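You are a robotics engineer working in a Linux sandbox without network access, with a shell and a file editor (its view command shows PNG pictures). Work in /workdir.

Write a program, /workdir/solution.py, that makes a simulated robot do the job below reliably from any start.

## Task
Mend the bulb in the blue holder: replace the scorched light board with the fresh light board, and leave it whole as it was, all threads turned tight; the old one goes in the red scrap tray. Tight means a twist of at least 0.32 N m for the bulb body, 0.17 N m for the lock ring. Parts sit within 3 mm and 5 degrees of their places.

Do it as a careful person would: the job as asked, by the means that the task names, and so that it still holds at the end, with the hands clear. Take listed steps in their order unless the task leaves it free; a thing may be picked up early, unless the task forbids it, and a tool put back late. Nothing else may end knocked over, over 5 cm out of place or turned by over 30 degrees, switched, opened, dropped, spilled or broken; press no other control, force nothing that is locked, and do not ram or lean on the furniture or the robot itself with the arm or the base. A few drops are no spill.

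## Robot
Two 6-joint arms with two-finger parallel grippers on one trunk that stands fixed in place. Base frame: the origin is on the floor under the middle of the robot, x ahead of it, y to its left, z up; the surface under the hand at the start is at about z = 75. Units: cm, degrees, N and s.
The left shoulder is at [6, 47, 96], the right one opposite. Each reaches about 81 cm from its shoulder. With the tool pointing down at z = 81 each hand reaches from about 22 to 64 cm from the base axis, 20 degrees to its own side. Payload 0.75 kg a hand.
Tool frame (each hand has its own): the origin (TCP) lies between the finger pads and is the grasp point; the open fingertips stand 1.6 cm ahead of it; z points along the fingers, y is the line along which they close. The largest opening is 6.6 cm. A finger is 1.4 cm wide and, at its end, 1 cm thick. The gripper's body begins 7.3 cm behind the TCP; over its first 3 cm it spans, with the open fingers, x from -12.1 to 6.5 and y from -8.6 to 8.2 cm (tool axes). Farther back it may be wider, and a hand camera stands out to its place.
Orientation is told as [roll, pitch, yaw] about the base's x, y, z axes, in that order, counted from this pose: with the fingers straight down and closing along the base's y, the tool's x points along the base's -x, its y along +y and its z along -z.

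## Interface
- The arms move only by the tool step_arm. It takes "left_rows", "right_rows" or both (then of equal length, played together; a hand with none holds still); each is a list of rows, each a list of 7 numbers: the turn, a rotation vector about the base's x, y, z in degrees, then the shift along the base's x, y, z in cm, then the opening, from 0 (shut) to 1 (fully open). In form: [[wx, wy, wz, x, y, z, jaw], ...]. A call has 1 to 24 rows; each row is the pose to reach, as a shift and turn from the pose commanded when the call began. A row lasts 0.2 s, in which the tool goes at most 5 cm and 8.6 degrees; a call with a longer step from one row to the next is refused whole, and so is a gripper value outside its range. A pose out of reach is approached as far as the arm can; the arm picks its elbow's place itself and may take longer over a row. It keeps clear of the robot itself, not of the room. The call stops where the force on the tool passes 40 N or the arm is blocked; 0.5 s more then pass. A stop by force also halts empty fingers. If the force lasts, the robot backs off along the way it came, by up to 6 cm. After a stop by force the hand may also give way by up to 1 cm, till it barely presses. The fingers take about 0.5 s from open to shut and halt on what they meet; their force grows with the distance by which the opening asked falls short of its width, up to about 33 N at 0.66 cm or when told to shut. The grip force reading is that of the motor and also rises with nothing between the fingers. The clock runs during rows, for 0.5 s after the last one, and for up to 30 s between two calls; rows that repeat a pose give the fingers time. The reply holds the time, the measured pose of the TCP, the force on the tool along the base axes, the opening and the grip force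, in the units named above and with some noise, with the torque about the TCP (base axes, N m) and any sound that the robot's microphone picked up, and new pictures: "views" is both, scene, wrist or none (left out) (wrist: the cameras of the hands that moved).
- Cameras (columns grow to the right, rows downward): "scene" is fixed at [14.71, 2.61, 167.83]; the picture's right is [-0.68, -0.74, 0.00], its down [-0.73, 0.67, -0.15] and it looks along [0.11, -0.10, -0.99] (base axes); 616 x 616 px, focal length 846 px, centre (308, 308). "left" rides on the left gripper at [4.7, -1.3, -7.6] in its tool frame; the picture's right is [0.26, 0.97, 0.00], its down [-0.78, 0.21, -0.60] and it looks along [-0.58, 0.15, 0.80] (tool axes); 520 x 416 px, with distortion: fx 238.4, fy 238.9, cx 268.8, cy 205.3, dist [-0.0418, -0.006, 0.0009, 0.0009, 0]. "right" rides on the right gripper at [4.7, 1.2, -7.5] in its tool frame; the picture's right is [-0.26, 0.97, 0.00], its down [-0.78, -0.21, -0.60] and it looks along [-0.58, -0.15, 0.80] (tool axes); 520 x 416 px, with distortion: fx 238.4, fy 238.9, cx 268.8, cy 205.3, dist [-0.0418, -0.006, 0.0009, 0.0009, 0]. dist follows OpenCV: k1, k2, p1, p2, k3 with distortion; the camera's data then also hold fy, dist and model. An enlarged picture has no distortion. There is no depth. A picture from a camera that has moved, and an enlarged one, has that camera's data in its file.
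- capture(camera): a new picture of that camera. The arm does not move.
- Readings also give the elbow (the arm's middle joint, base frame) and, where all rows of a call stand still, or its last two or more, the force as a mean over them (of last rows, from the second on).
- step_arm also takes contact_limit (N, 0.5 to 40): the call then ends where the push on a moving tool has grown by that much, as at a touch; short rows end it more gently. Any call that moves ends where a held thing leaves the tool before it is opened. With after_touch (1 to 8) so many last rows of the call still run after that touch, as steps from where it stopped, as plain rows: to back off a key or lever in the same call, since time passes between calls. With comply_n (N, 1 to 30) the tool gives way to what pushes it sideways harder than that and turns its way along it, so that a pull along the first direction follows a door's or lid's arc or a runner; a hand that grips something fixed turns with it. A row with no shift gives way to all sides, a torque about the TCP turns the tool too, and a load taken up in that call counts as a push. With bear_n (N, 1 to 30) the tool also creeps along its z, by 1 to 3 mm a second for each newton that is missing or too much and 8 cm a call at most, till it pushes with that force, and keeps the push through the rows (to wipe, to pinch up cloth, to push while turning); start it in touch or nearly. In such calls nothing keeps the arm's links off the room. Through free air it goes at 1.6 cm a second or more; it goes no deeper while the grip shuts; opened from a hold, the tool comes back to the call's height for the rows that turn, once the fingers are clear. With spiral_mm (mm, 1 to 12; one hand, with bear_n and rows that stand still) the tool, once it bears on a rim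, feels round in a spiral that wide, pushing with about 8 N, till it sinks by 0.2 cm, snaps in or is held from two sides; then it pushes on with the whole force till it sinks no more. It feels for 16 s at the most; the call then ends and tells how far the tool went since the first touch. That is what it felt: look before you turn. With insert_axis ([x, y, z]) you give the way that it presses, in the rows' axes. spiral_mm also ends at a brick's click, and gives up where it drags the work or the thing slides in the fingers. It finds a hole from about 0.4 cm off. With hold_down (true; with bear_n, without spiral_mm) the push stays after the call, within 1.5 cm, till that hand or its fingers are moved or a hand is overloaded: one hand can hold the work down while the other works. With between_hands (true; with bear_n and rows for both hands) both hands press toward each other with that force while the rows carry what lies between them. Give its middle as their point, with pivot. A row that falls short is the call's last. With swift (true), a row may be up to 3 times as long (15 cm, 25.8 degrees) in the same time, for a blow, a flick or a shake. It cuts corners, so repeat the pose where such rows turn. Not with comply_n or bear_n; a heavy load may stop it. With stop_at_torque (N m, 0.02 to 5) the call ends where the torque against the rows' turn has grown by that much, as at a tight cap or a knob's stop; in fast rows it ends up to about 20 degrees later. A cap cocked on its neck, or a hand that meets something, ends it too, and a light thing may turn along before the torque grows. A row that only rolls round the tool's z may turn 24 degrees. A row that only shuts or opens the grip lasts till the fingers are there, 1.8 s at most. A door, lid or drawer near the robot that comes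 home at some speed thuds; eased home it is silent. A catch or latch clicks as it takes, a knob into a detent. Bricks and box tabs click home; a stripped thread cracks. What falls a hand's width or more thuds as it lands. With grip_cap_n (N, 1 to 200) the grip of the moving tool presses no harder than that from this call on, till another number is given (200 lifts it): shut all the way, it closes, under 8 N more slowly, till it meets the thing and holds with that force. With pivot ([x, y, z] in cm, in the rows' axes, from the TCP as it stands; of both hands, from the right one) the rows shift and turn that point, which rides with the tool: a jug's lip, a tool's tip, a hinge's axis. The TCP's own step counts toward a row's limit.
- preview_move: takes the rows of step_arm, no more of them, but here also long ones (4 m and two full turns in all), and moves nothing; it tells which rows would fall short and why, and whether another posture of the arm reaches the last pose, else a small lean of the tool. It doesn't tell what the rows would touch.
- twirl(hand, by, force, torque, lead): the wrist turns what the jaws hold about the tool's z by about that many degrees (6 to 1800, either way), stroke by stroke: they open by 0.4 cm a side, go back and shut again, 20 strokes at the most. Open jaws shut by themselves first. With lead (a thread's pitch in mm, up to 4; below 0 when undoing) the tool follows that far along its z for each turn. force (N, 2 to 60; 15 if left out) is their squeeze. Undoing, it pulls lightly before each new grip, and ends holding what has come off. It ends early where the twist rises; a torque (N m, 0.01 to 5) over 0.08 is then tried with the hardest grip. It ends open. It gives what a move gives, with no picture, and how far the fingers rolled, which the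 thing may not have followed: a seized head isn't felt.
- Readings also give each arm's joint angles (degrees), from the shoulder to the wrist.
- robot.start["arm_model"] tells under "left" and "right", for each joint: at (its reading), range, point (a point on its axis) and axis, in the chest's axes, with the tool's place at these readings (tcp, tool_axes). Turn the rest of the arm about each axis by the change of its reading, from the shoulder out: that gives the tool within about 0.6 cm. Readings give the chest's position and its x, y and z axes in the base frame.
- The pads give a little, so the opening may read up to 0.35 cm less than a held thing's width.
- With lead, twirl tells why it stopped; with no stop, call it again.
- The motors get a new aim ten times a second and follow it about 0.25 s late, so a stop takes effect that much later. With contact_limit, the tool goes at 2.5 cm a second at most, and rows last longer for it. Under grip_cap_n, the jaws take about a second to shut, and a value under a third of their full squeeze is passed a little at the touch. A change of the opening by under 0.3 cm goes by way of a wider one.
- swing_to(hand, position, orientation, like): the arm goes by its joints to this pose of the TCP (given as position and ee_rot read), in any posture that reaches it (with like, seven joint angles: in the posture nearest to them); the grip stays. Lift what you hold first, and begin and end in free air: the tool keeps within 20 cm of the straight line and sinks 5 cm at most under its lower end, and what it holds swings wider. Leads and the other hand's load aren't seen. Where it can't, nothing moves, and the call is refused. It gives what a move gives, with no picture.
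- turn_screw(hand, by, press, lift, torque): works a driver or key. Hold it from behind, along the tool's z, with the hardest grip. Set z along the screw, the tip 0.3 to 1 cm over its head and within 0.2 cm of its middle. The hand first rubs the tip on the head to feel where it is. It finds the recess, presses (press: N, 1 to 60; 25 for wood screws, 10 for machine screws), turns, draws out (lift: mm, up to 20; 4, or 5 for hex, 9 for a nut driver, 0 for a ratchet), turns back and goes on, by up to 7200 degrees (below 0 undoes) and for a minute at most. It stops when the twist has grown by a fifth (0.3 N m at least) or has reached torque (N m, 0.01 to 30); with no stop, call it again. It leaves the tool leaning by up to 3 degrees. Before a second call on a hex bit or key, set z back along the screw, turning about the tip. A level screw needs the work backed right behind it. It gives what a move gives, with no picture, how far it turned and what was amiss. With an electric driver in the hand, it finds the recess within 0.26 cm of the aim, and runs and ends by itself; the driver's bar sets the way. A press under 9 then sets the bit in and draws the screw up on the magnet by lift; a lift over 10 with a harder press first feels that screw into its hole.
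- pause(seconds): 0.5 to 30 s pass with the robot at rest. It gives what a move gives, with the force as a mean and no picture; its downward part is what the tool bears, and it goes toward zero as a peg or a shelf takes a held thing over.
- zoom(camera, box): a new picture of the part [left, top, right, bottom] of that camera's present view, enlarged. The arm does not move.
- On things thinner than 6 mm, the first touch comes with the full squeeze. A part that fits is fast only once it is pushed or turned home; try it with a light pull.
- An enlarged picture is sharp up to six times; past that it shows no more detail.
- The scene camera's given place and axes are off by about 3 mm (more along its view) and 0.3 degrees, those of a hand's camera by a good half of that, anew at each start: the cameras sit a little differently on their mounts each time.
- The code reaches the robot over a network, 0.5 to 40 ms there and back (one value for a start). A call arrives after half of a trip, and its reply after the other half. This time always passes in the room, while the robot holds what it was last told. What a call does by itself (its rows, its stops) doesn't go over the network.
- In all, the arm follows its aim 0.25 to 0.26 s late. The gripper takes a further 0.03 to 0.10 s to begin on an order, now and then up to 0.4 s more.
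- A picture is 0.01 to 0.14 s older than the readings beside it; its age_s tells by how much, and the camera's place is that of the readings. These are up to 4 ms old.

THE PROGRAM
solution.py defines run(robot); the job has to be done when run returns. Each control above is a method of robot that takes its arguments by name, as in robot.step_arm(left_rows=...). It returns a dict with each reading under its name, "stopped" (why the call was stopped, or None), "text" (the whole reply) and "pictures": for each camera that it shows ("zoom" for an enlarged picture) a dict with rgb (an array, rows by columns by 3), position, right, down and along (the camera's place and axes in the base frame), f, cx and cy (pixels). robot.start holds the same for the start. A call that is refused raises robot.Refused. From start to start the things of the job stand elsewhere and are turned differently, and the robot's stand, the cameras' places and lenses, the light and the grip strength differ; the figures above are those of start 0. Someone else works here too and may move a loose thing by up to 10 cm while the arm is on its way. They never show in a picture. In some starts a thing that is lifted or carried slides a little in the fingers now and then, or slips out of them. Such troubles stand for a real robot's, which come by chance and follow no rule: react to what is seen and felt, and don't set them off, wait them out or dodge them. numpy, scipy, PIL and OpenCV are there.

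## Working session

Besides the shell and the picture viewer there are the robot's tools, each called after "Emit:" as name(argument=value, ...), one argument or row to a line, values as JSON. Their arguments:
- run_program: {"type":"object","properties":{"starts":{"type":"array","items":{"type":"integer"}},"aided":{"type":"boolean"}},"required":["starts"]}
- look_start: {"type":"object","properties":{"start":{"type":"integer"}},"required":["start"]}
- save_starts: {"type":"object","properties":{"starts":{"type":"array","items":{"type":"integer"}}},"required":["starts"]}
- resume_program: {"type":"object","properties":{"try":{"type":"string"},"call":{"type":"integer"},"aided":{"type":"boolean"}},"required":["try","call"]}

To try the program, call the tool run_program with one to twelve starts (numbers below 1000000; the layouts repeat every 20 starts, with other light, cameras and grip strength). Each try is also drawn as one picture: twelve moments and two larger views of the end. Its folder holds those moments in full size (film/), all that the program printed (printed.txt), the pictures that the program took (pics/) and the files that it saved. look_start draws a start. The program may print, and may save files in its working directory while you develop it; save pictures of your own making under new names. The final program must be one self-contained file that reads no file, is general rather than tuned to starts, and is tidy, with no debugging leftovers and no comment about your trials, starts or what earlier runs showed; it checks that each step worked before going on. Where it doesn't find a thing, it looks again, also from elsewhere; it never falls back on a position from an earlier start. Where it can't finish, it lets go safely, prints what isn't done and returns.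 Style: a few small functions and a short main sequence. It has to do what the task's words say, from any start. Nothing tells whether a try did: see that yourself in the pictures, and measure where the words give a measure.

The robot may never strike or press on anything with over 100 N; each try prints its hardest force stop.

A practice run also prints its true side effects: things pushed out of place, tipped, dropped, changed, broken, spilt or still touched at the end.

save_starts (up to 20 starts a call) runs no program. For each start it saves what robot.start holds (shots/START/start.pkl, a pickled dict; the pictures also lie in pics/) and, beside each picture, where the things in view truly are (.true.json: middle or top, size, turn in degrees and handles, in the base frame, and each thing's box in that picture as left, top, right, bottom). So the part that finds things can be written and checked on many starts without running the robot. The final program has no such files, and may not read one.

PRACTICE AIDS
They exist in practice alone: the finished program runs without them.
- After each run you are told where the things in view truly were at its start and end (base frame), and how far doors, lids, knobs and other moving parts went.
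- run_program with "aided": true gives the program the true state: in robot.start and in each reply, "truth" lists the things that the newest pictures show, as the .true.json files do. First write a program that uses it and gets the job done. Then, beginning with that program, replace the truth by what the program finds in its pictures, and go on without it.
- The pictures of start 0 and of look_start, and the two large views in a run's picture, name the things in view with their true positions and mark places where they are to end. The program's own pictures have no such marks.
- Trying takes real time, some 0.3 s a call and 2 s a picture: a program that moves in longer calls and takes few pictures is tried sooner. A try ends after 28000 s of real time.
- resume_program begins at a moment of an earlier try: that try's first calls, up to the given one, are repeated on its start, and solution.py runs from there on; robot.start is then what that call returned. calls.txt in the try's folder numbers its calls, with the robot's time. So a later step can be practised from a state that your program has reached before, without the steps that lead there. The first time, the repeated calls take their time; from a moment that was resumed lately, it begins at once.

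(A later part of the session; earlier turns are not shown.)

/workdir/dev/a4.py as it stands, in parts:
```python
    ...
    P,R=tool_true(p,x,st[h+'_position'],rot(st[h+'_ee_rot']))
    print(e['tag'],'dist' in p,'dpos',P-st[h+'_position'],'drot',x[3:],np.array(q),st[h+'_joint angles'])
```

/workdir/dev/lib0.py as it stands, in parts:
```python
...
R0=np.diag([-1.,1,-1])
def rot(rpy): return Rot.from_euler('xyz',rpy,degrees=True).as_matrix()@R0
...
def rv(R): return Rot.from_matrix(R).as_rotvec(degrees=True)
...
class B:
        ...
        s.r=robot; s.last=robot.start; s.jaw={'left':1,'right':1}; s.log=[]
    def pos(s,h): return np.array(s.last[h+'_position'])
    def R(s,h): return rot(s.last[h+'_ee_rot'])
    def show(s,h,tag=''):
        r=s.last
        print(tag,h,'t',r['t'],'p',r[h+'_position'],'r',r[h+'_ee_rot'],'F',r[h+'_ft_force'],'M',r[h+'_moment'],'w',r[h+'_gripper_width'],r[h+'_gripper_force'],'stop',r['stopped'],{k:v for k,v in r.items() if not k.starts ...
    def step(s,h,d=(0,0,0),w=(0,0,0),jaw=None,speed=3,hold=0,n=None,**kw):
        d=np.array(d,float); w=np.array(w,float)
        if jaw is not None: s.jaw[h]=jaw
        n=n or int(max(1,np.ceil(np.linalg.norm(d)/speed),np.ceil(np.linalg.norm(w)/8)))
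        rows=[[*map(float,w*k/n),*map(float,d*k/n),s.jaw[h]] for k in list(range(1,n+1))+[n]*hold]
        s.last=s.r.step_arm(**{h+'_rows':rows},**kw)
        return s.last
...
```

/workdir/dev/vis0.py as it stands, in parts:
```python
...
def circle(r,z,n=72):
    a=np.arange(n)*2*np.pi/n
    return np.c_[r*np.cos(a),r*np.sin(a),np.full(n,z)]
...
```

View /workdir/dev/m.png

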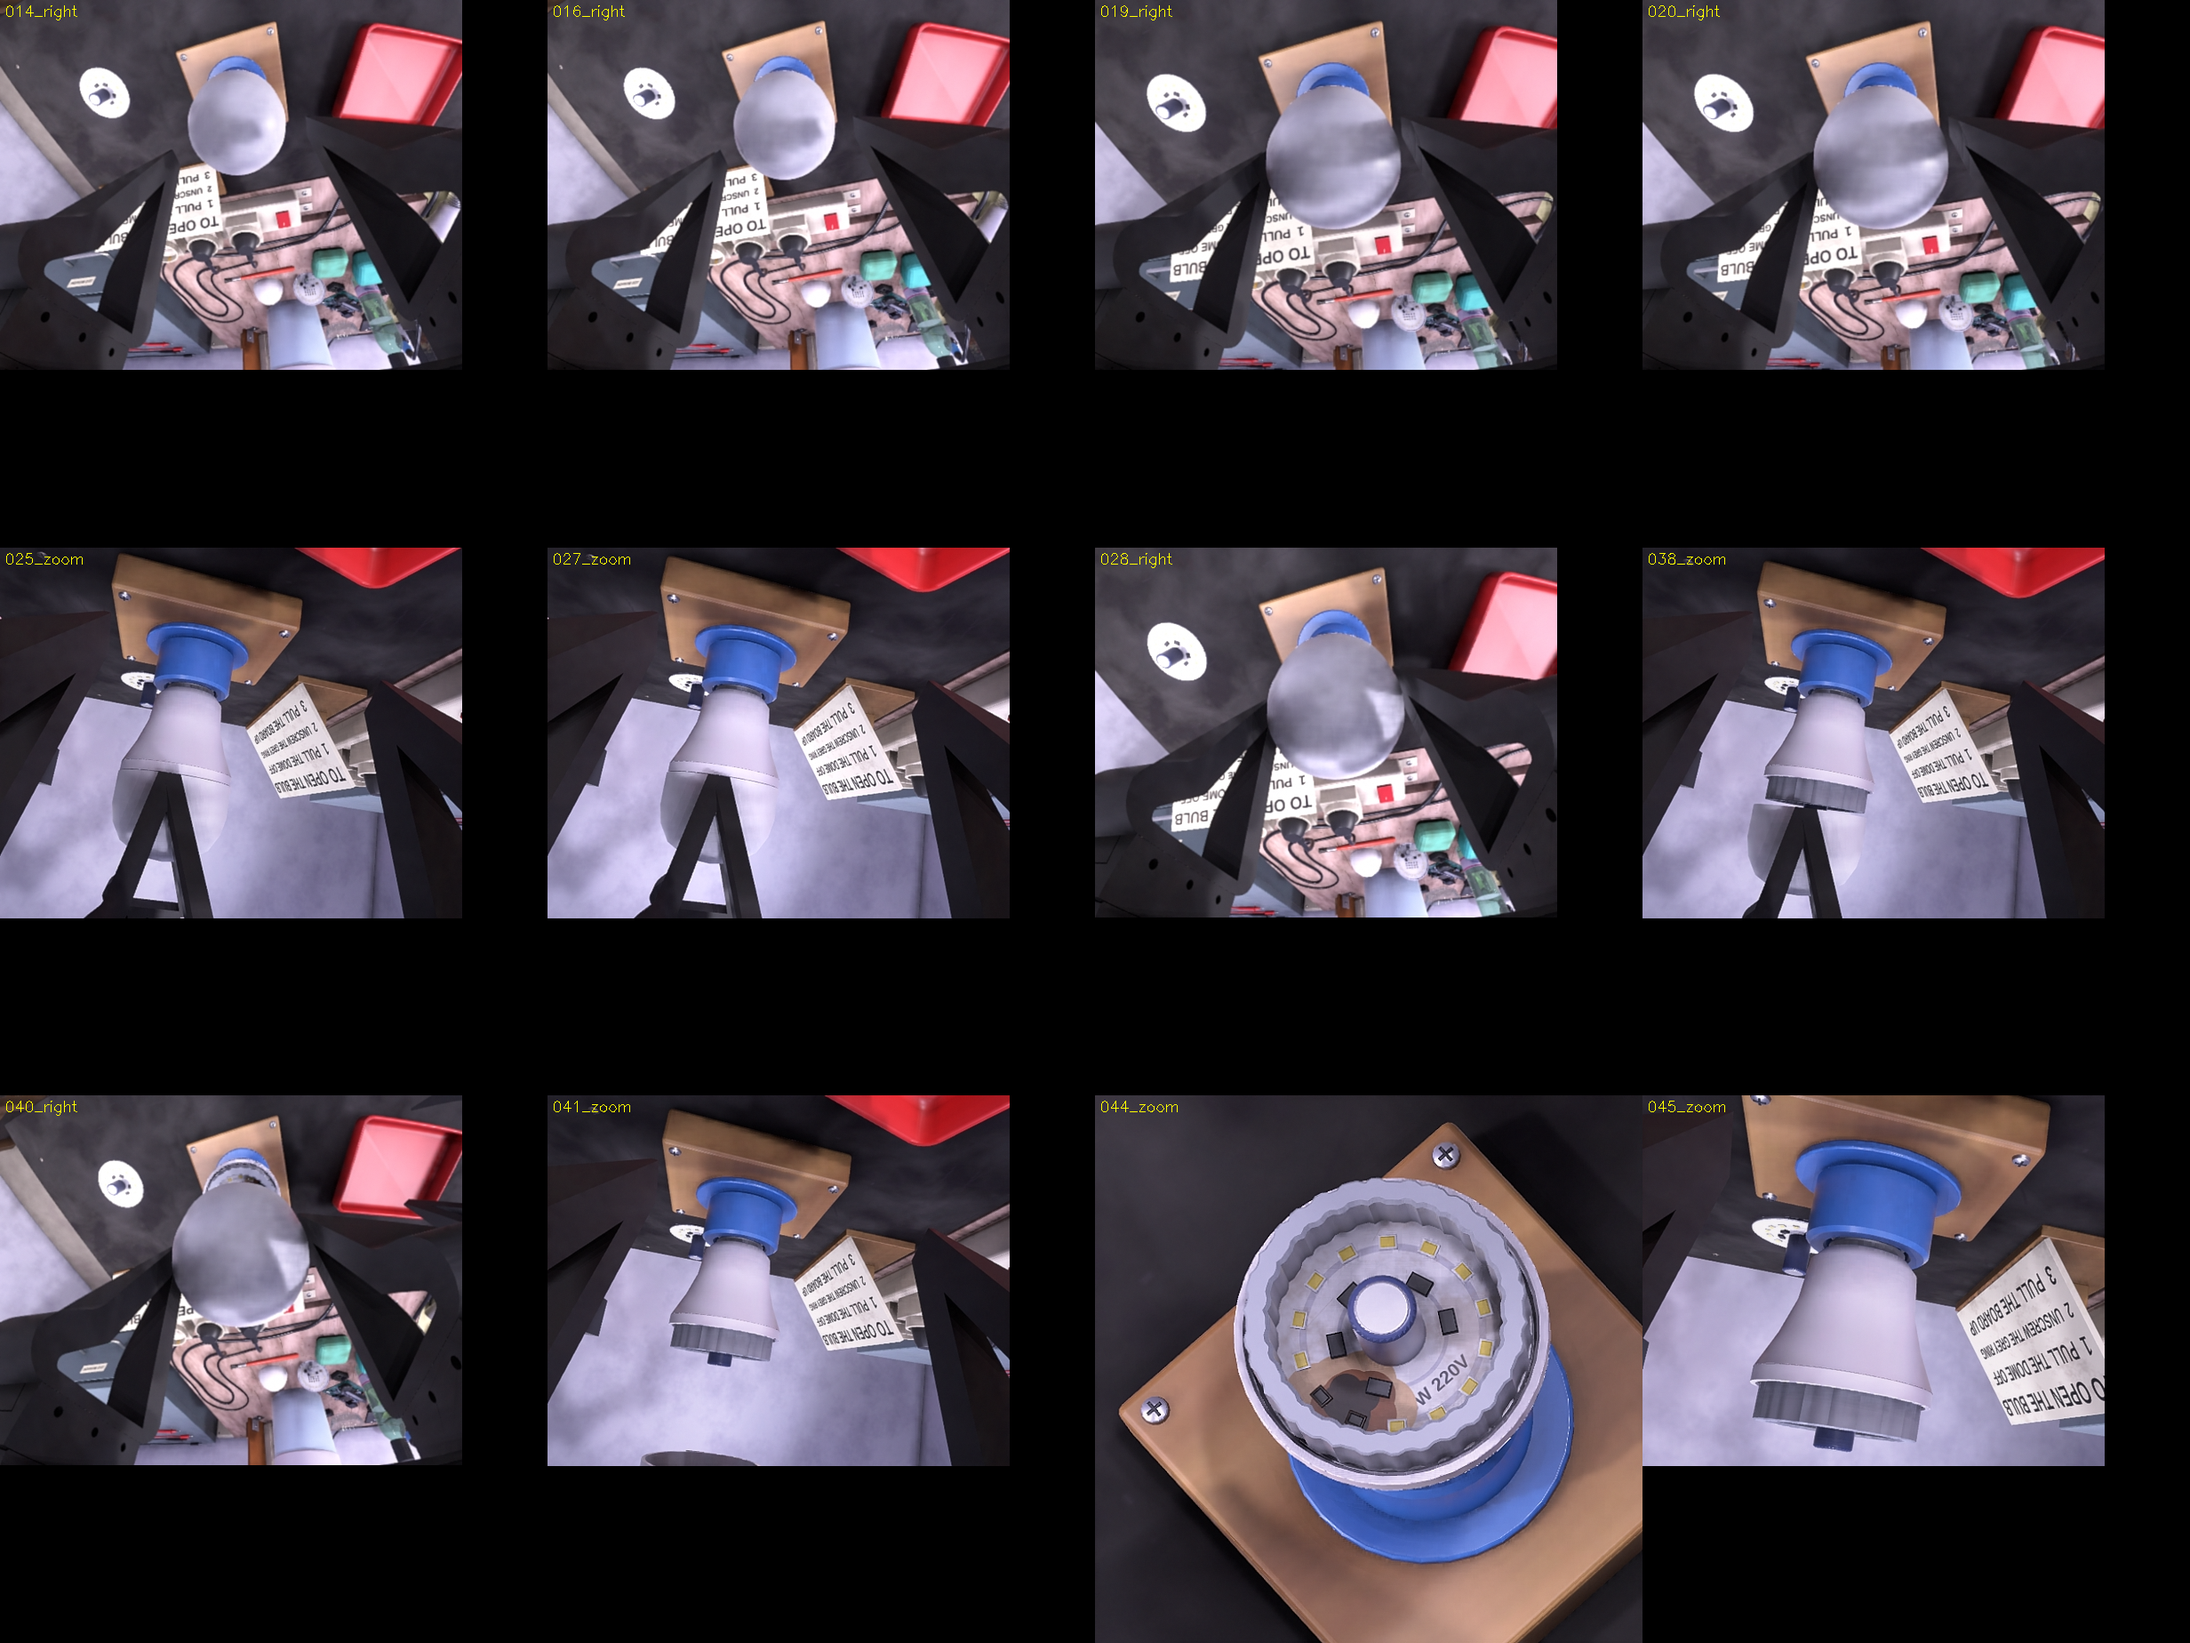

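```bash
cd /workdir; cat > dev/e3.py <<'E'
def run(robot):
    b=B(robot); rng=np.random.default_rng(1)
    out={'model':robot.start['arm_model'],'log':[]}
    for h in ('right','left'):
        cp=b.pos(h); cR=b.R(h)
        base=np.array([36,-12 if h=='right' else 12,97.])
        for i in range(70):
            if i==0: d=base-cp; w=rv(R0@cR.T)
            else:
                s=rng.choice([.15,.4,.8,1.2])
                d=rng.normal(0,s,3)-.15*(cp-base); w=rng.normal(0,s*1.5,3)+.15*rv(R0@cR.T)
                if i%10==9: d*=0; w*=0
            b.step(h,d,w,hold=int(i%2))
            cp=cp+d; cR=Rot.from_rotvec(w,degrees=True).as_matrix()@cR
            out['log'].append((h,cp,cR,{k:v for k,v in b.last.items() if k!='pictures'}))
    pickle.dump(out,open('id.pkl','wb'))
E
cat dev/lib0.py dev/e3.py > solution.py
```

```text
(no output)
```

Emit:
run_program(
  starts=[0,1],
)

```text
start 0: the program ran to its end; ended at 115 s after 140 calls; force stops 0; side effects: none; picture: runs/005_start0/film.png
truly, at the start (base frame, cm): bulb body middle [36.0, -4.5, 80.8], turned -90.0 degrees; fresh light board middle [33.1, -18.3, 76.1], turned 46.0 degrees; milky dome middle [36.0, -4.5, 86.6], turned -90.0 degrees; red scrap tray top [39.3, 11.3, 75.4], turned -108.0 degrees; red scrap tray middle [39.3, 11.3, 76.1], turned -108.0 degrees; spring stand iron plug middle [53.7, -14.0, 80.1], turned 90.0 degrees; iron strip switch middle [53.6, -2.5, 78.1], turned to -12.0 degrees (shut -12.0, open 12.0); short stand iron plug middle [53.7, -8.0, 80.1], turned 90.0 degrees; empty bulb housing middle [60.1, 22.8, 76.9], turned 71.0 degrees; worn green sponge middle [66.8, 3.8, 78.0]; spring stand iron cord middle [67.1, -4.8, 78.0]; teal sponge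 middle [69.7, 11.4, 78.3]; short stand iron cord middle [68.1, -6.3, 77.1]; bottle cap middle [76.6, 10.8, 91.3], turned -90.0 degrees; spare led board middle [72.0, -0.1, 79.3], turned -93.0 degrees; flux brush middle [69.1, -8.9, 77.0], turned -85.0 degrees
truly, at the end (base frame, cm): bulb body middle [36.0, -4.5, 80.8], turned -90.0 degrees; fresh light board middle [33.1, -18.3, 76.1], turned 46.0 degrees; milky dome middle [36.0, -4.5, 86.6], turned -90.0 degrees; red scrap tray top [39.3, 11.3, 75.4], turned -108.0 degrees; red scrap tray middle [39.3, 11.3, 76.1], turned -108.0 degrees; spring stand iron plug middle [53.7, -14.0, 80.1], turned 90.0 degrees; short stand iron plug middle [53.7, -8.0, 80.1], turned 90.0 degrees; iron strip switch middle [53.6, -2.5, 78.1], turned to -12.0 degrees (shut -12.0, open 12.0); empty bulb housing middle [60.1, 22.8, 76.9], turned 71.0 degrees; worn green sponge middle [66.8, 3.8, 78.0]; spring stand iron cord middle [67.1, -4.8, 78.0]; short stand iron cord middle [68.1, -6.3, 77.1]; teal sponge middle [69.7, 11.4, 78.3]; flux brush middle [69.1, -8.9, 77.0], turned -85.0 degrees; desoldering pump middle [65.6, 32.5, 76.3], turned -173.0 degrees; bottle cap middle [76.6, 10.8, 91.3], turned -90.0 degrees
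truly, parts that move: iron strip switch turns from -12 (shut) to 12 (open) degrees: -12 at the start, -12 to -12 on the way, -12 at the end

start 1: the program ran to its end; ended at 116 s after 140 calls; force stops 0; side effects: none; picture: runs/005_start1/film.png
truly, at the start (base frame, cm): bulb body middle [36.0, 0.5, 80.8], turned -90.0 degrees; fresh light board middle [29.1, -9.0, 76.1], turned 176.0 degrees; milky dome middle [36.0, 0.5, 86.6], turned -90.0 degrees; red scrap tray top [32.4, 12.2, 75.4], turned -72.0 degrees; red scrap tray middle [32.4, 12.2, 76.1], turned -72.0 degrees; iron strip switch middle [53.6, 2.5, 78.1], turned to -12.0 degrees (shut -12.0, open 12.0); short stand iron plug middle [53.7, -3.0, 80.1], turned 90.0 degrees; spring stand iron plug middle [53.7, -9.0, 80.1], turned 90.0 degrees; empty bulb housing middle [60.1, 27.8, 76.9], turned 71.0 degrees; worn green sponge middle [66.8, 8.8, 78.0]
truly, at the end (base frame, cm): bulb body middle [36.0, 0.5, 80.8], turned -90.0 degrees; fresh light board middle [29.1, -9.0, 76.1], turned 176.0 degrees; milky dome middle [36.0, 0.5, 86.6], turned -90.0 degrees; red scrap tray top [32.4, 12.2, 75.4], turned -72.0 degrees; red scrap tray middle [32.4, 12.2, 76.1], turned -72.0 degrees; spring stand iron plug middle [53.7, -9.0, 80.1], turned 90.0 degrees; short stand iron plug middle [53.7, -3.0, 80.1], turned 90.0 degrees; iron strip switch middle [53.6, 2.5, 78.1], turned to -12.0 degrees (shut -12.0, open 12.0); empty bulb housing middle [60.1, 27.8, 76.9], turned 71.0 degrees; worn green sponge middle [66.8, 8.8, 78.0]; spring stand iron cord middle [67.1, 0.2, 78.0]; teal sponge middle [69.7, 16.4, 78.3]; short stand iron cord middle [68.1, -1.3, 77.1]; flux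 brush middle [69.1, -3.9, 77.0], turned -85.0 degrees; spare led board middle [72.0, 4.9, 79.3], turned -93.0 degrees; bottle cap middle [76.6, 15.8, 91.3], turned -90.0 degrees
truly, parts that move: iron strip switch turns from -12 (shut) to 12 (open) degrees: -12 at the start, -12 to -12 on the way, -12 at the end
```

```bash
cd /workdir; cat > dev/kin.py <<'E'
J6=[0,1,3,4,5,6]
class Kin:
    def __init__(s,m,chest):
        s.at=np.array(m['at'])[J6]; s.ax=np.array(m['axis'])[J6]; s.pt=np.array(m['point'])[J6]+chest
        s.ax/=np.linalg.norm(s.ax,axis=1)[:,None]
        s.tcp=np.array(m['tcp'])+chest; s.R=Rot.from_matrix(np.array(m['tool_axes']).T).as_matrix()
    def fk(s,q):
        R=np.eye(3); t=np.zeros(3); A=[];P=[]
        for a,p,d in zip(s.ax,s.pt,np.radians(q-s.at)):
            A.append(R@a); P.append(R@p+t)
            Q=Rot.from_rotvec(a*d).as_matrix()
            t=t+R@(p-Q@p); R=R@Q
        x=R@s.tcp+t; A=np.array(A)
        J=np.vstack([np.cross(A,x-np.array(P)).T*np.pi/180,A.T])
        return x,R@s.R,J
    def ik(s,x,R,q):
        q=np.array(q,float)
        for i in range(6):
            x1,R1,J=s.fk(q); q+=np.linalg.solve(J,np.r_[x-x1,rv(R@R1.T)])
        return q
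E
cat > dev/a5.py <<'E'
exec(open('dev/lib0.py').read()+open('dev/kin.py').read())
import matplotlib; matplotlib.use('Agg'); import matplotlib.pyplot as plt
fig,ax=plt.subplots(4,6,figsize=(20,11))
for k,(s,h) in enumerate([(0,'right'),(0,'left'),(1,'right'),(1,'left')]):
    D=pickle.load(open(f'runs/005_start{s}/id.pkl','rb'))
    K=Kin(D['model'][h],np.array([0,0,96.]))
    Q=[];QC=[];T=[];E=[]
    for hh,cp,cR,r in D['log']:
        if hh!=h: continue
        q0=np.array(r[h+'_joint angles'])[J6]
        q=K.ik(np.array(r[h+'_position']),rot(r[h+'_ee_rot']),q0); qc=K.ik(cp,cR,q0)
        J=K.fk(q)[2]
        tau=J[:3].T@np.array(r[h+'_ft_force'])*180/np.pi/100+J[3:].T@np.array(r[h+'_moment'])
        Q.append(q);QC.append(qc);T.append(tau);E.append(q-q0)
    Q,QC,T,E=map(np.array,(Q,QC,T,E))
    print(s,h,'ik-read',E.mean(0),E.std(0))
    e=QC-Q; dq=np.diff(Q,axis=0)
    for j in range(6):
        ax[k,j].plot(dq[:,j],e[1:,j],'.'); ax[k,j].grid()
        c=np.polyfit(T[:,j],e[:,j],1); print('   j',j,'lag=%.3f*tau+%.2f'%tuple(c),'res %.3f'%np.std(np.polyval(c,T[:,j])-e[:,j]),'range',e[:,j].min().round(2),e[:,j].max().round(2))
plt.tight_layout(); plt.savefig('dev/m.png',dpi=75)
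E
python3 dev/a5.py
```

```text
Traceback (most recent call last):
  File "/workdir/dev/a5.py", line 2, in <module>
    import matplotlib; matplotlib.use('Agg'); import matplotlib.pyplot as plt
    ^^^^^^^^^^^^^^^^^
ModuleNotFoundError: No module named 'matplotlib'
```

View /workdir/dev/m.png

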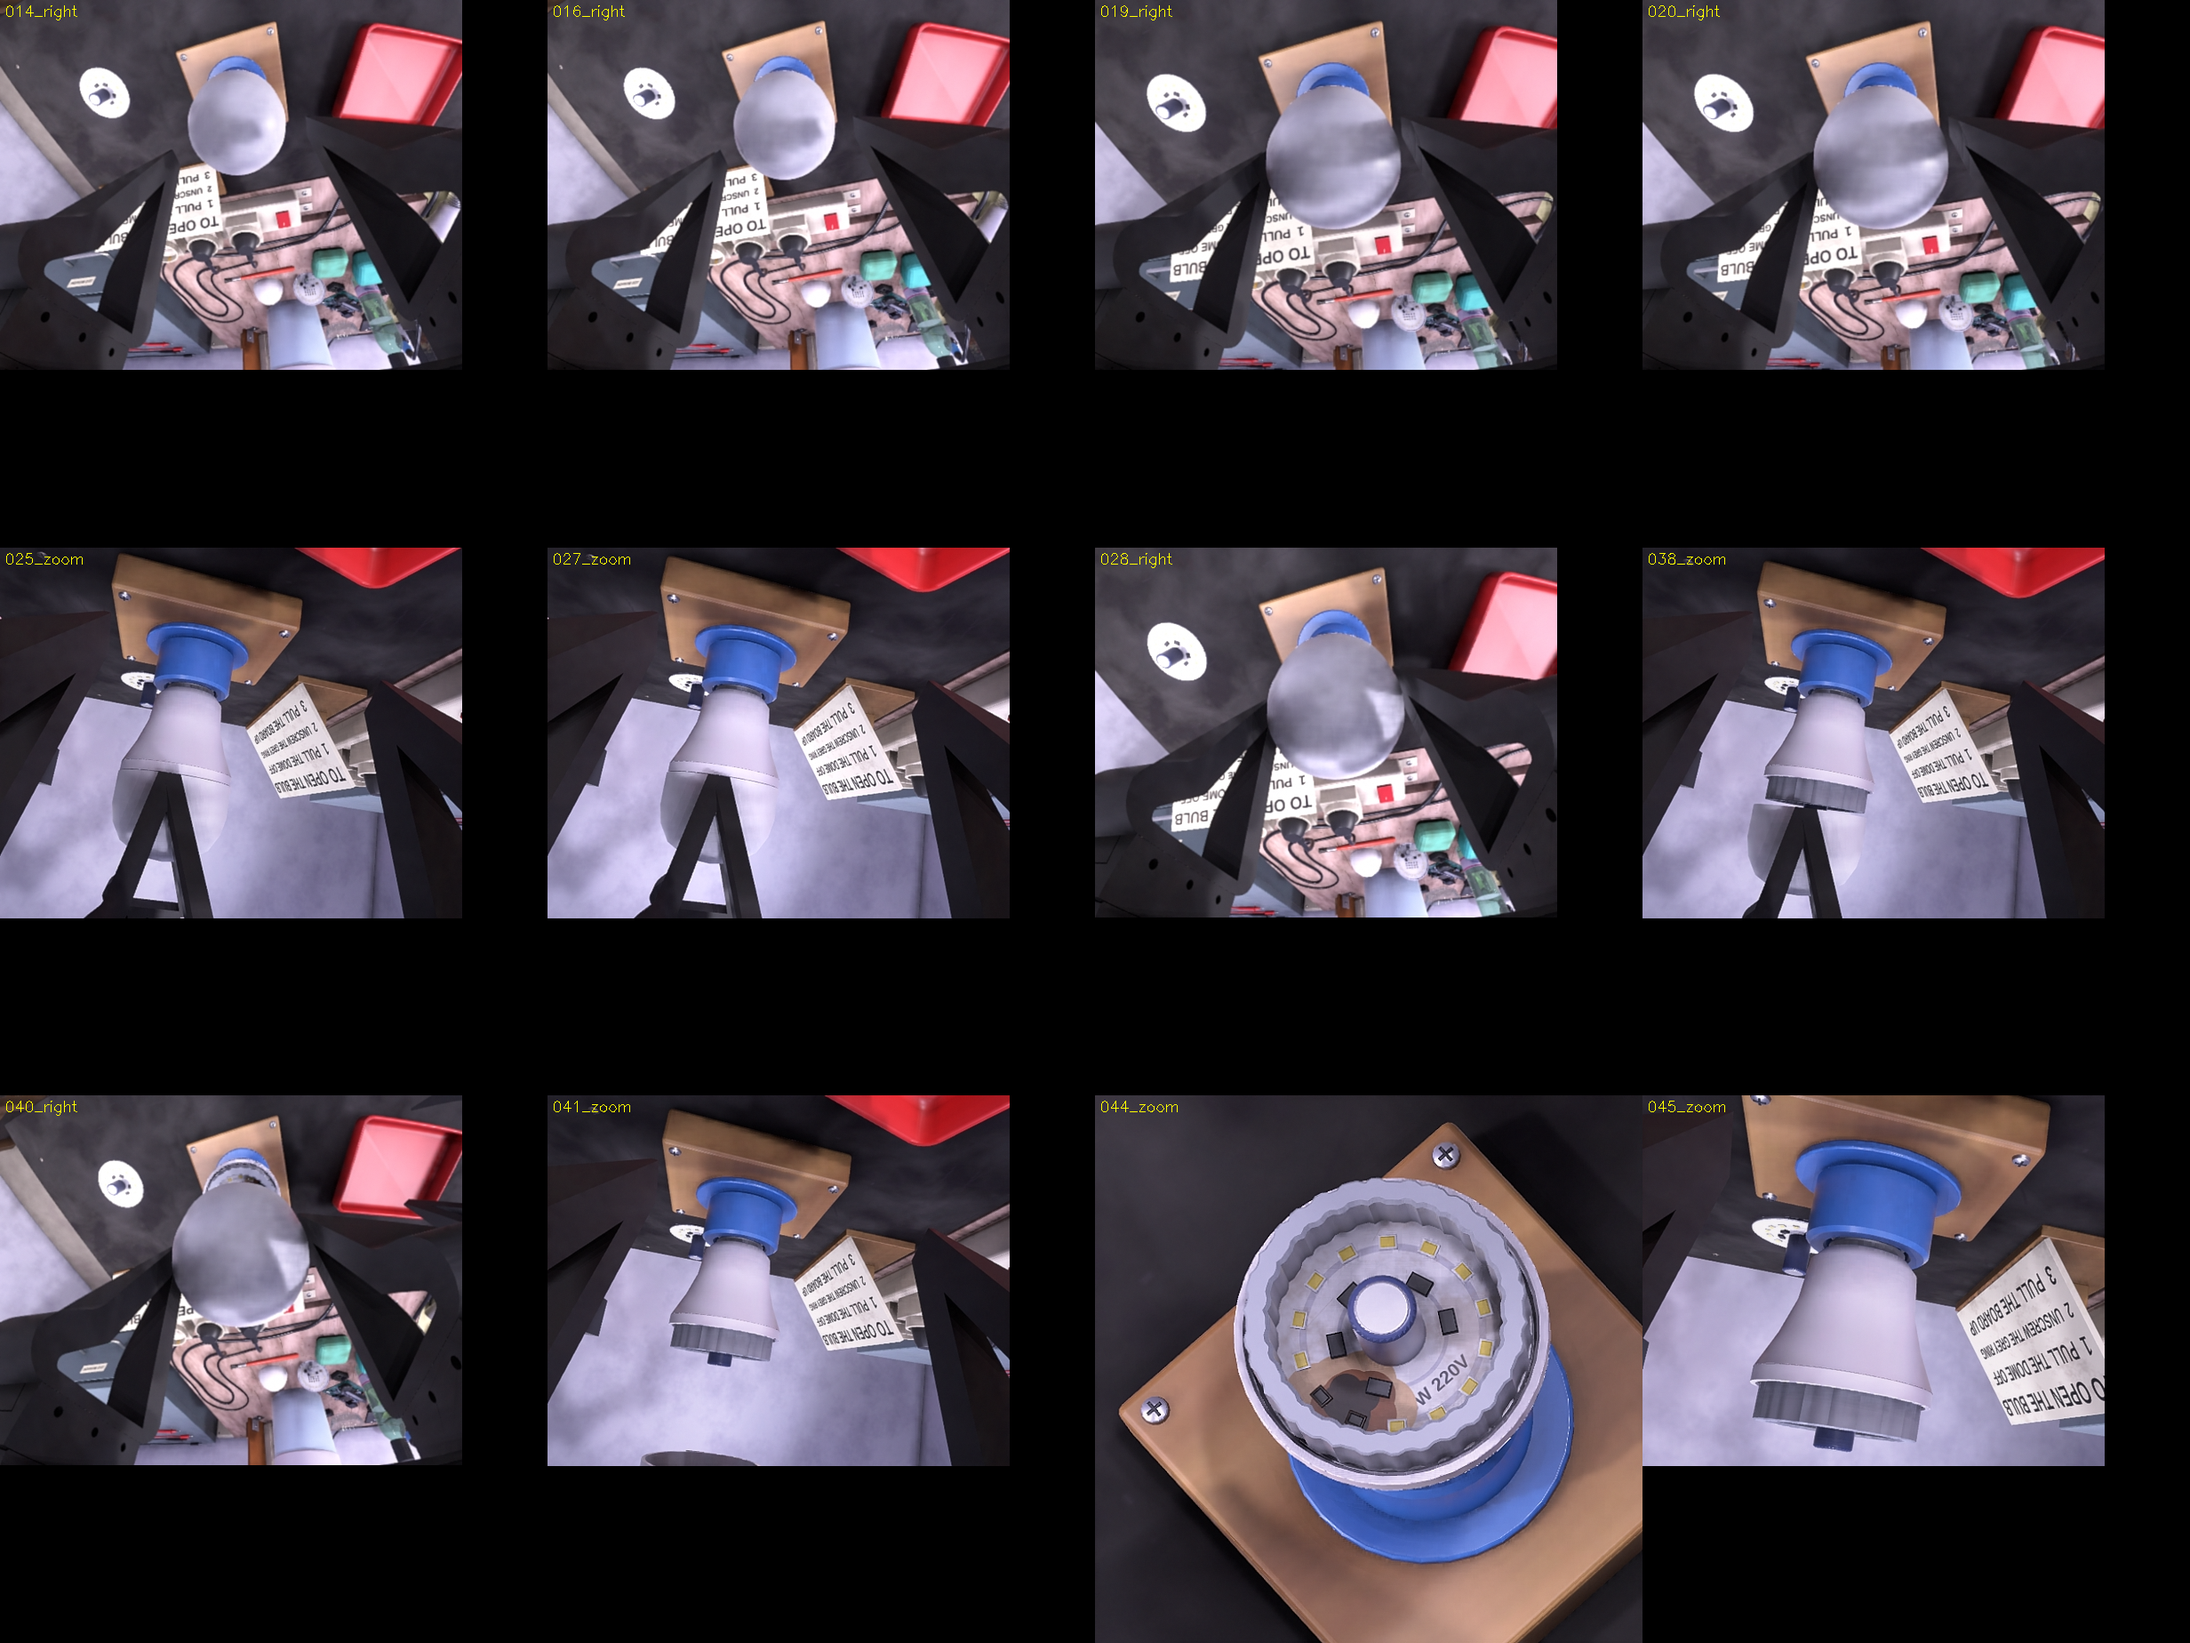

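```bash
cd /workdir; cat > dev/plot.py <<'E'
import numpy as np, cv2
def panel(series,W=260,H=180,title='',line=False):
    im=np.full((H,W,3),255,np.uint8)
    X=np.concatenate([s[0] for s in series]);Y=np.concatenate([s[1] for s in series])
    x0,x1,y0,y1=X.min(),X.max()+1e-9,Y.min(),Y.max()+1e-9
    f=lambda x,y:(int(8+(x-x0)/(x1-x0)*(W-16)),int(H-14-(y-y0)/(y1-y0)*(H-30)))
    cv2.line(im,f(0,y0),f(0,y1),(190,190,190));cv2.line(im,f(x0,0),f(x1,0),(190,190,190))
    for (xs,ys),c in zip(series,[(200,0,0),(0,0,220),(0,150,0),(0,150,200),(150,0,150)]):
        P=[f(x,y) for x,y in zip(xs,ys)]
        if line: cv2.polylines(im,[np.array(P)],False,c)
        for p in P: cv2.circle(im,p,2-line,c,-1)
    cv2.putText(im,f'{title} y {y0:.2f}..{y1:.2f}',(3,11),0,.38,(0,0,0));cv2.putText(im,f'x {x0:.2f}..{x1:.2f}',(3,H-2),0,.38,(0,0,0))
    cv2.rectangle(im,(0,0),(W-1,H-1),(0,0,0))
    return im
def grid(rows,out): cv2.imwrite(out,np.vstack([np.hstack(r) for r in rows]))
E
python3 - <<'E'
s=open('/workdir/dev/a5.py').read()
s=s.replace("import matplotlib; matplotlib.use('Agg'); import matplotlib.pyplot as plt\nfig,ax=plt.subplots(4,6,figsize=(20,11))","exec(open('dev/plot.py').read()); rows=[]")
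s=s.replace("    for j in range(6):\n        ax[k,j].plot(dq[:,j],e[1:,j],'.'); ax[k,j].grid()","    rows.append([panel([(dq[:,j],e[1:,j])],title=f'j{j}') for j in range(6)])\n    if k==0: rows.append([panel([(T[:,j],e[:,j])],title=f'tau j{j}') for j in range(6)])\n    for j in range(6):")
s=s.replace("plt.tight_layout(); plt.savefig('dev/m.png',dpi=75)","grid(rows,'dev/m.png')")
open('/workdir/dev/a5.py','w').write(s)
E
python3 dev/a5.py
```

```text
0 right ik-read [-0.01  0.01 -0.01 -0.    0.   -0.01] [0.04 0.04 0.05 0.04 0.06 0.04]
   j 0 lag=-0.095*tau+-0.05 res 0.152 range -0.43 0.21
   j 1 lag=-0.014*tau+-0.14 res 0.673 range -1.27 0.98
   j 2 lag=-0.198*tau+-0.62 res 0.246 range -1.52 0.23
   j 3 lag=-0.705*tau+0.19 res 0.194 range -0.34 0.66
   j 4 lag=0.058*tau+0.33 res 0.246 range -0.25 0.81
   j 5 lag=0.735*tau+-0.02 res 0.280 range -0.82 0.4
0 left ik-read [ 0.   -0.   -0.01  0.    0.01  0.  ] [0.03 0.03 0.06 0.05 0.05 0.05]
   j 0 lag=-0.009*tau+0.17 res 0.147 range -0.16 0.48
   j 1 lag=0.195*tau+-0.02 res 0.594 range -1.11 1.01
   j 2 lag=-0.221*tau+-0.42 res 0.211 range -1.39 0.46
   j 3 lag=-0.767*tau+-0.22 res 0.206 range -0.77 0.26
   j 4 lag=0.067*tau+0.27 res 0.311 range -0.4 0.92
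   j 5 lag=-1.600*tau+0.20 res 0.224 range -0.28 0.76
1 right ik-read [ 0.   -0.    0.01 -0.   -0.01  0.  ] [0.03 0.04 0.05 0.04 0.05 0.05]
   j 0 lag=-0.244*tau+0.13 res 0.158 range -0.14 0.49
   j 1 lag=-0.063*tau+0.13 res 0.651 range -0.77 1.25
   j 2 lag=-0.217*tau+-0.72 res 0.250 range -1.65 0.19
   j 3 lag=-0.677*tau+-0.23 res 0.245 range -0.85 0.34
   j 4 lag=0.077*tau+0.21 res 0.258 range -0.39 0.82
   j 5 lag=0.994*tau+0.20 res 0.249 range -0.36 0.79
1 left ik-read [ 0.01 -0.01  0.01 -0.   -0.01  0.  ] [0.03 0.04 0.06 0.04 0.05 0.05]
   j 0 lag=-0.042*tau+0.06 res 0.141 range -0.26 0.35
   j 1 lag=-0.052*tau+0.01 res 0.632 range -1.07 1.04
   j 2 lag=-0.195*tau+-0.53 res 0.259 range -1.53 0.35
   j 3 lag=-0.681*tau+-0.00 res 0.190 range -0.49 0.41
   j 4 lag=0.060*tau+0.39 res 0.296 range -0.28 1.1
   j 5 lag=-1.281*tau+0.12 res 0.229 range -0.29 0.74
```

View /workdir/dev/m.png

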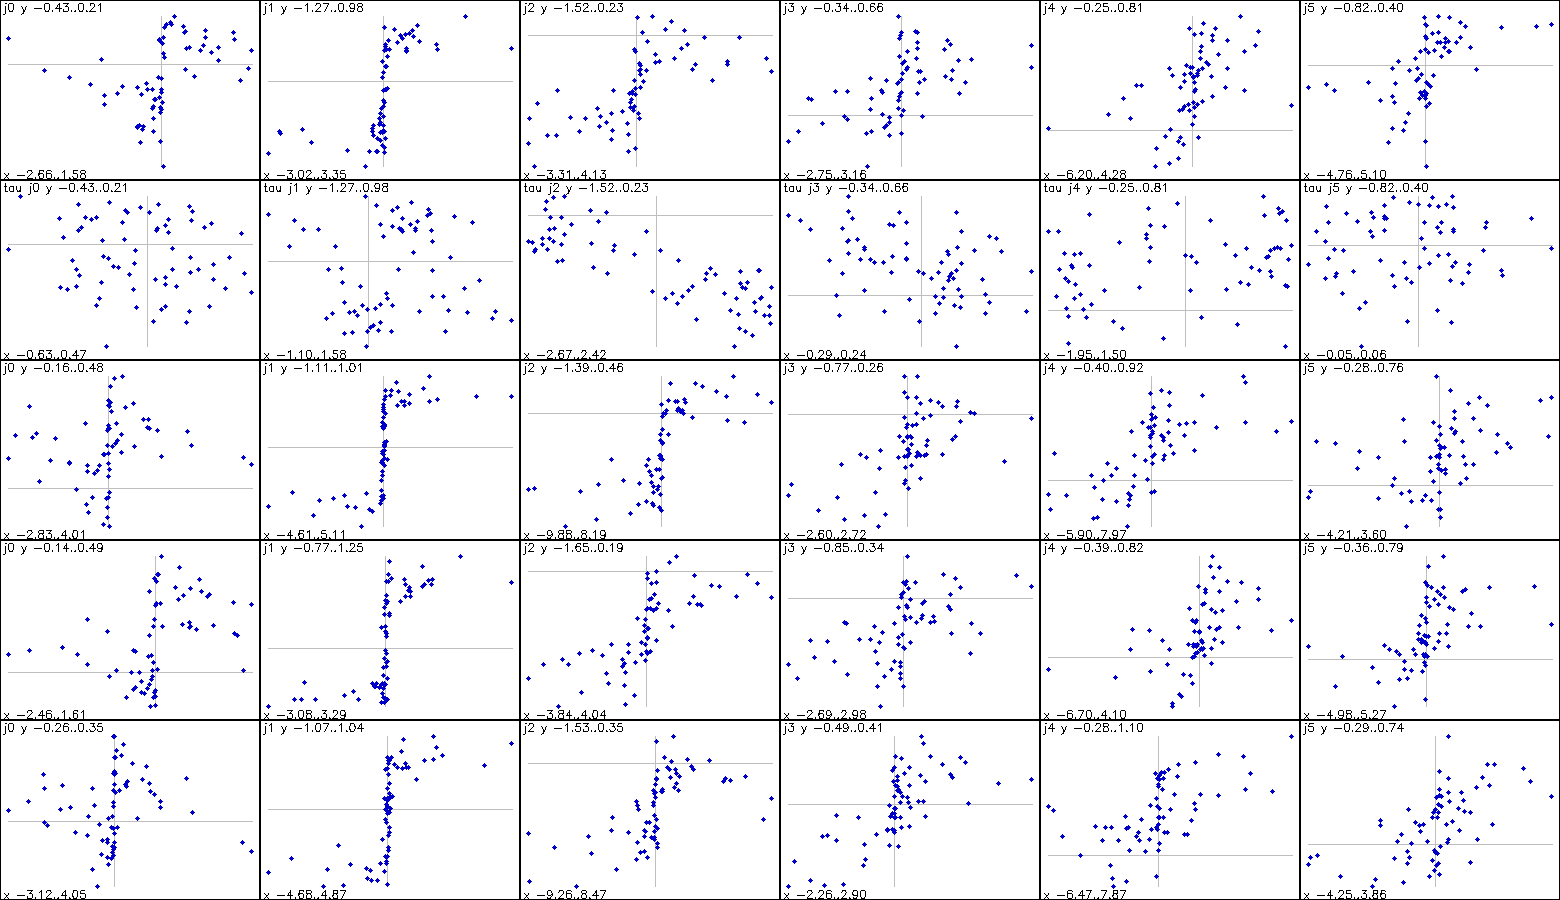

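```bash
cd /workdir; cat > dev/e4.py <<'E'
def run(robot):
    b=B(robot); rng=np.random.default_rng(1)
    out={'model':robot.start['arm_model'],'log':[]}
    h='right'; K=Kin(robot.start['arm_model'][h],np.array([0,0,96.]))
    cp=b.pos(h); cR=b.R(h)
    def send(p,R,**kw):
        nonlocal cp,cR
        b.step(h,p-cp,rv(R@cR.T),**kw); cp,cR=p,R
        out['log'].append((h,cp,cR,{k:v for k,v in b.last.items() if k!='pictures'}))
    send(np.array([36,-12,92.]),R0)
    q0=K.ik(cp,cR,np.array(b.last[h+'_joint angles'])[J6])
    amp=np.array([.5,1.5,1.2,1,1,1])
    for u in np.r_[np.linspace(0,1,16),np.ones(4),np.linspace(1,-1,31),-np.ones(4),np.linspace(-1,1,31),np.linspace(1,-1,9),np.linspace(-1,1,9),np.ones(4)]:
        p,R,_=K.fk(q0+amp*u); send(p,R)
    pickle.dump(out,open('id.pkl','wb'))
E
cat dev/lib0.py dev/kin.py dev/e4.py > solution.py
cat > dev/a6.py <<'E'
exec(open('dev/lib0.py').read()+open('dev/kin.py').read()+open('dev/plot.py').read())
import sys
D=pickle.load(open(sys.argv[1]+'/id.pkl','rb')); h='right'
K=Kin(D['model'][h],np.array([0,0,96.]))
Q=[];QC=[];T=[]
for hh,cp,cR,r in D['log']:
    q0=np.array(r[h+'_joint angles'])[J6]
    q=K.ik(np.array(r[h+'_position']),rot(r[h+'_ee_rot']),q0); qc=K.ik(cp,cR,q0)
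    J=K.fk(q)[2]
    T.append(J[:3].T@np.array(r[h+'_ft_force'])*180/np.pi/100+J[3:].T@np.array(r[h+'_moment']))
    Q.append(q);QC.append(qc)
Q,QC,T=map(np.array,(Q,QC,T)); t=np.arange(len(Q))
P=[panel([(t,QC[:,j]-QC[0,j]),(t,Q[:,j]-QC[0,j]),(t,T[:,j]/np.abs(T[:,j]).max()*.4)],520,300,f'j{j} tau {np.abs(T[:,j]).max():.2f}',True) for j in range(6)]
grid([P[:3],P[3:]],'dev/m.png')
E
```

```text
(no output)
```

Emit:
run_program(
  starts=[1],
)

```text
start 1: the program ran to its end; ended at 81 s after 109 calls; force stops 0; side effects: none; picture: runs/006_start1/film.png
truly, at the start (base frame, cm): bulb body middle [36.0, 0.5, 80.8], turned -90.0 degrees; fresh light board middle [29.1, -9.0, 76.1], turned 176.0 degrees; milky dome middle [36.0, 0.5, 86.6], turned -90.0 degrees; red scrap tray top [32.4, 12.2, 75.4], turned -72.0 degrees; red scrap tray middle [32.4, 12.2, 76.1], turned -72.0 degrees; iron strip switch middle [53.6, 2.5, 78.1], turned to -12.0 degrees (shut -12.0, open 12.0); short stand iron plug middle [53.7, -3.0, 80.1], turned 90.0 degrees; spring stand iron plug middle [53.7, -9.0, 80.1], turned 90.0 degrees; empty bulb housing middle [60.1, 27.8, 76.9], turned 71.0 degrees; worn green sponge middle [66.8, 8.8, 78.0]
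truly, at the end (base frame, cm): bulb body middle [36.0, 0.5, 80.8], turned -90.0 degrees; fresh light board middle [29.1, -9.0, 76.1], turned 176.0 degrees; milky dome middle [36.0, 0.5, 86.6], turned -90.0 degrees; red scrap tray top [32.4, 12.2, 75.4], turned -72.0 degrees; spring stand iron plug middle [53.7, -9.0, 80.1], turned 90.0 degrees; short stand iron plug middle [53.7, -3.0, 80.1], turned 90.0 degrees; iron strip switch middle [53.6, 2.5, 78.1], turned to -12.0 degrees (shut -12.0, open 12.0); red scrap tray middle [32.4, 12.2, 76.1], turned -72.0 degrees; spring stand iron cord middle [67.1, 0.2, 78.0]; short stand iron cord middle [68.1, -1.3, 77.1]; flux brush middle [69.1, -3.9, 77.0], turned -85.0 degrees; worn green sponge middle [66.8, 8.8, 78.0]; empty bulb housing middle [60.1, 27.8, 76.9], turned 71.0 degrees; spare bulb diffuser middle [74.5, -3.0, 78.3], turned -90.0 degrees; spare led board middle [72.0, 4.9, 79.3], turned -93.0 degrees
truly, parts that move: iron strip switch turns from -12 (shut) to 12 (open) degrees: -12 at the start, -12 to -12 on the way, -12 at the end
```

```bash
cd /workdir; python3 dev/a6.py $(ls -d runs/* | tail -1)
```

```text
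(no output)
```

View /workdir/dev/m.png

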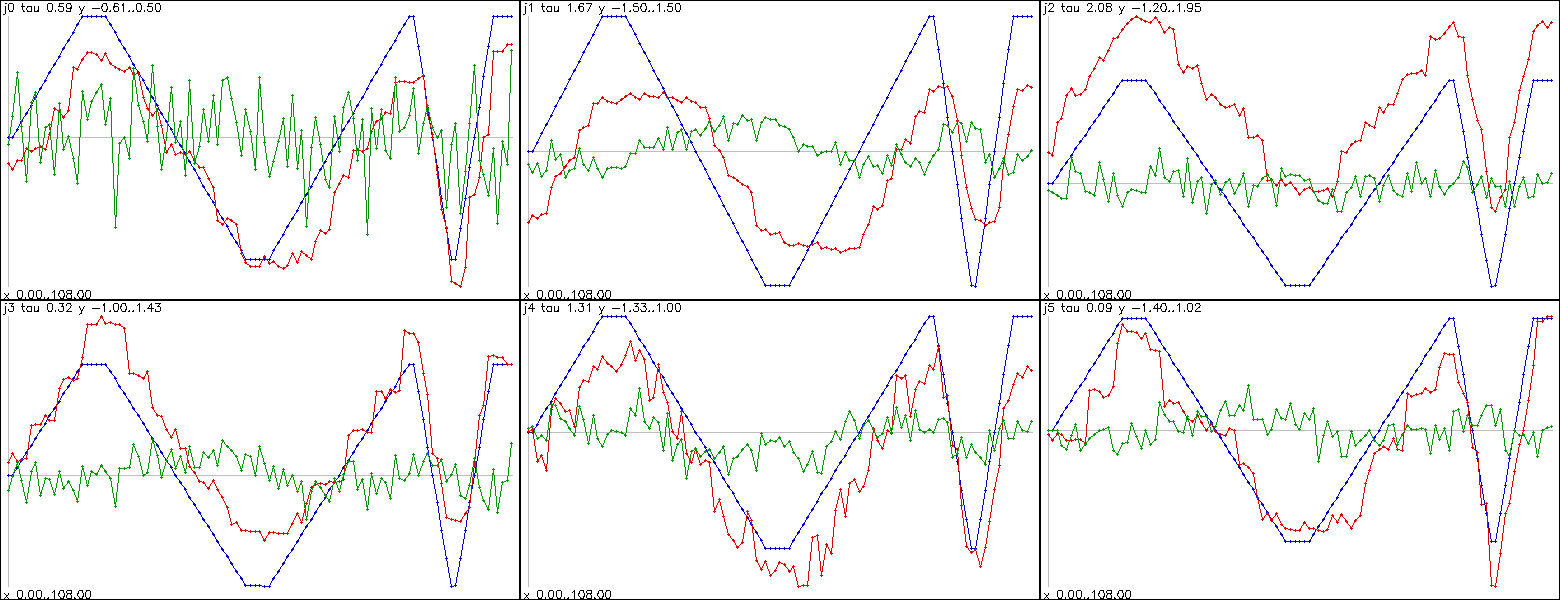

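```bash
cd /workdir; cat > dev/arm0.py <<'E'
PLAY=np.array([.13,.72,.42,.18,.2,.22])
def turn(w): return Rot.from_rotvec(w,degrees=True).as_matrix()
class Arm:
    def __init__(s,b,h):
        s.b=b; s.h=h; st=b.r.start
        s.K=Kin(st['arm_model'][h],np.array([0,0,96.])) if 'arm_model' in st else KIN[h]
        s.lag=np.zeros(6); s.jaw=st[h+'_gripper_width']/6.6 if st[h+'_gripper_force']<3 else 0
        s.dp=np.zeros(3); s.dR=np.eye(3)
    @property
    def p(s): return s.b.pos(s.h)
    @property
    def R(s): return s.b.R(s.h)
    @property
    def q(s):
        q=np.array(s.b.last[s.h+'_joint angles'])[J6]
        x,R,J=s.K.fk(q)
        W=np.array([1/.012]*3+[1/.035]*3)
        e=np.r_[s.p-x,rv(s.R@R.T)]
        return q+np.linalg.lstsq(np.vstack([J*W[:,None],np.eye(6)/.035]),np.r_[e*W,np.zeros(6)],rcond=None)[0]
    def go(s,p,R,speed=3.,gain=1.,hold=0,**kw):
        p0,Ra,q0=s.p,s.R,s.q
        d=(p-p0)*gain; w=rv(R@Ra.T)*gain
        n=int(max(1,np.ceil(np.linalg.norm(d)/speed),np.ceil(np.linalg.norm(w)/6.5)))
        x0,Rk0,J=s.K.fk(q0); base=J@s.lag; lag=s.lag.copy(); q=q0; ref=q0.copy(); rows=[]
        for k in range(1,n+1):
            q=s.K.ik(x0+d*k/n,turn(w*k/n)@Rk0,q); dq=q-ref
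            m=np.abs(dq)>np.array([.03,.05,.08,.12,.12,.3])
            sg=np.sign(dq)
            lag=np.where(m&(sg*lag<PLAY),sg*PLAY,lag); ref=np.where(m,q,ref)
            c=s.K.fk(q)[2]@lag-base
            rows.append([*rv(turn(c[3:])@turn(w*k/n)),*(d*k/n+c[:3]),s.jaw])
        rows=[[float(v) for v in r] for r in rows+rows[-1:]*hold]
        s.b.last=s.b.r.step_arm(**{s.h+'_rows':rows},**kw)
        q1=s.q
        lag=lag+q-q1
        moved=np.abs(q1-q0)>np.array([.1,.2,.25,.3,.35,.3])
        if s.b.last['stopped']: lag=np.clip(lag,-PLAY,PLAY)
        s.lag=np.where(moved&(np.abs(q1-q0)<3),np.sign(q1-q0)*PLAY,np.where(moved,sg*PLAY,lag))
        return s.b.last
    def settle(s,p,R,tol=.07,n=12,speed=3.,log=None):
        for i in range(n):
            e=np.linalg.norm(p-s.p); a=np.linalg.norm(rv(R@s.R.T))
            if log is not None: log.append((e,a))
            if e<tol and a<tol*12: return True
            s.go(p,R,speed=speed,gain=1 if e>.5 else .8)
        return False
E
cat > dev/e5.py <<'E'
def run(robot):
    b=B(robot); rng=np.random.default_rng(1)
    A=Arm(b,'right')
    for c in ([30,-22,88],[39,-10,91],[44,-7,91]):
      for i in range(7):
        p=np.array(c)+rng.normal(0,1,3)*[1,1,.3]; R=rot(rng.normal(0,2,3)); log=[]
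        A.settle(p,R,log=log,n=15)
        print(len(log),' '.join('%.2f/%.1f'%l for l in log[1:]))
        p0=A.p; A.go(p0+[0,0,-1.5],R,speed=.4); e1=A.p-p0
        p0=A.p; A.go(p0+[0,0,1.5],R,speed=.4); print('      down',e1,'up',A.p-p0)
E
cat dev/lib0.py dev/kin.py dev/arm0.py dev/e5.py > solution.py
```

```text
(no output)
```

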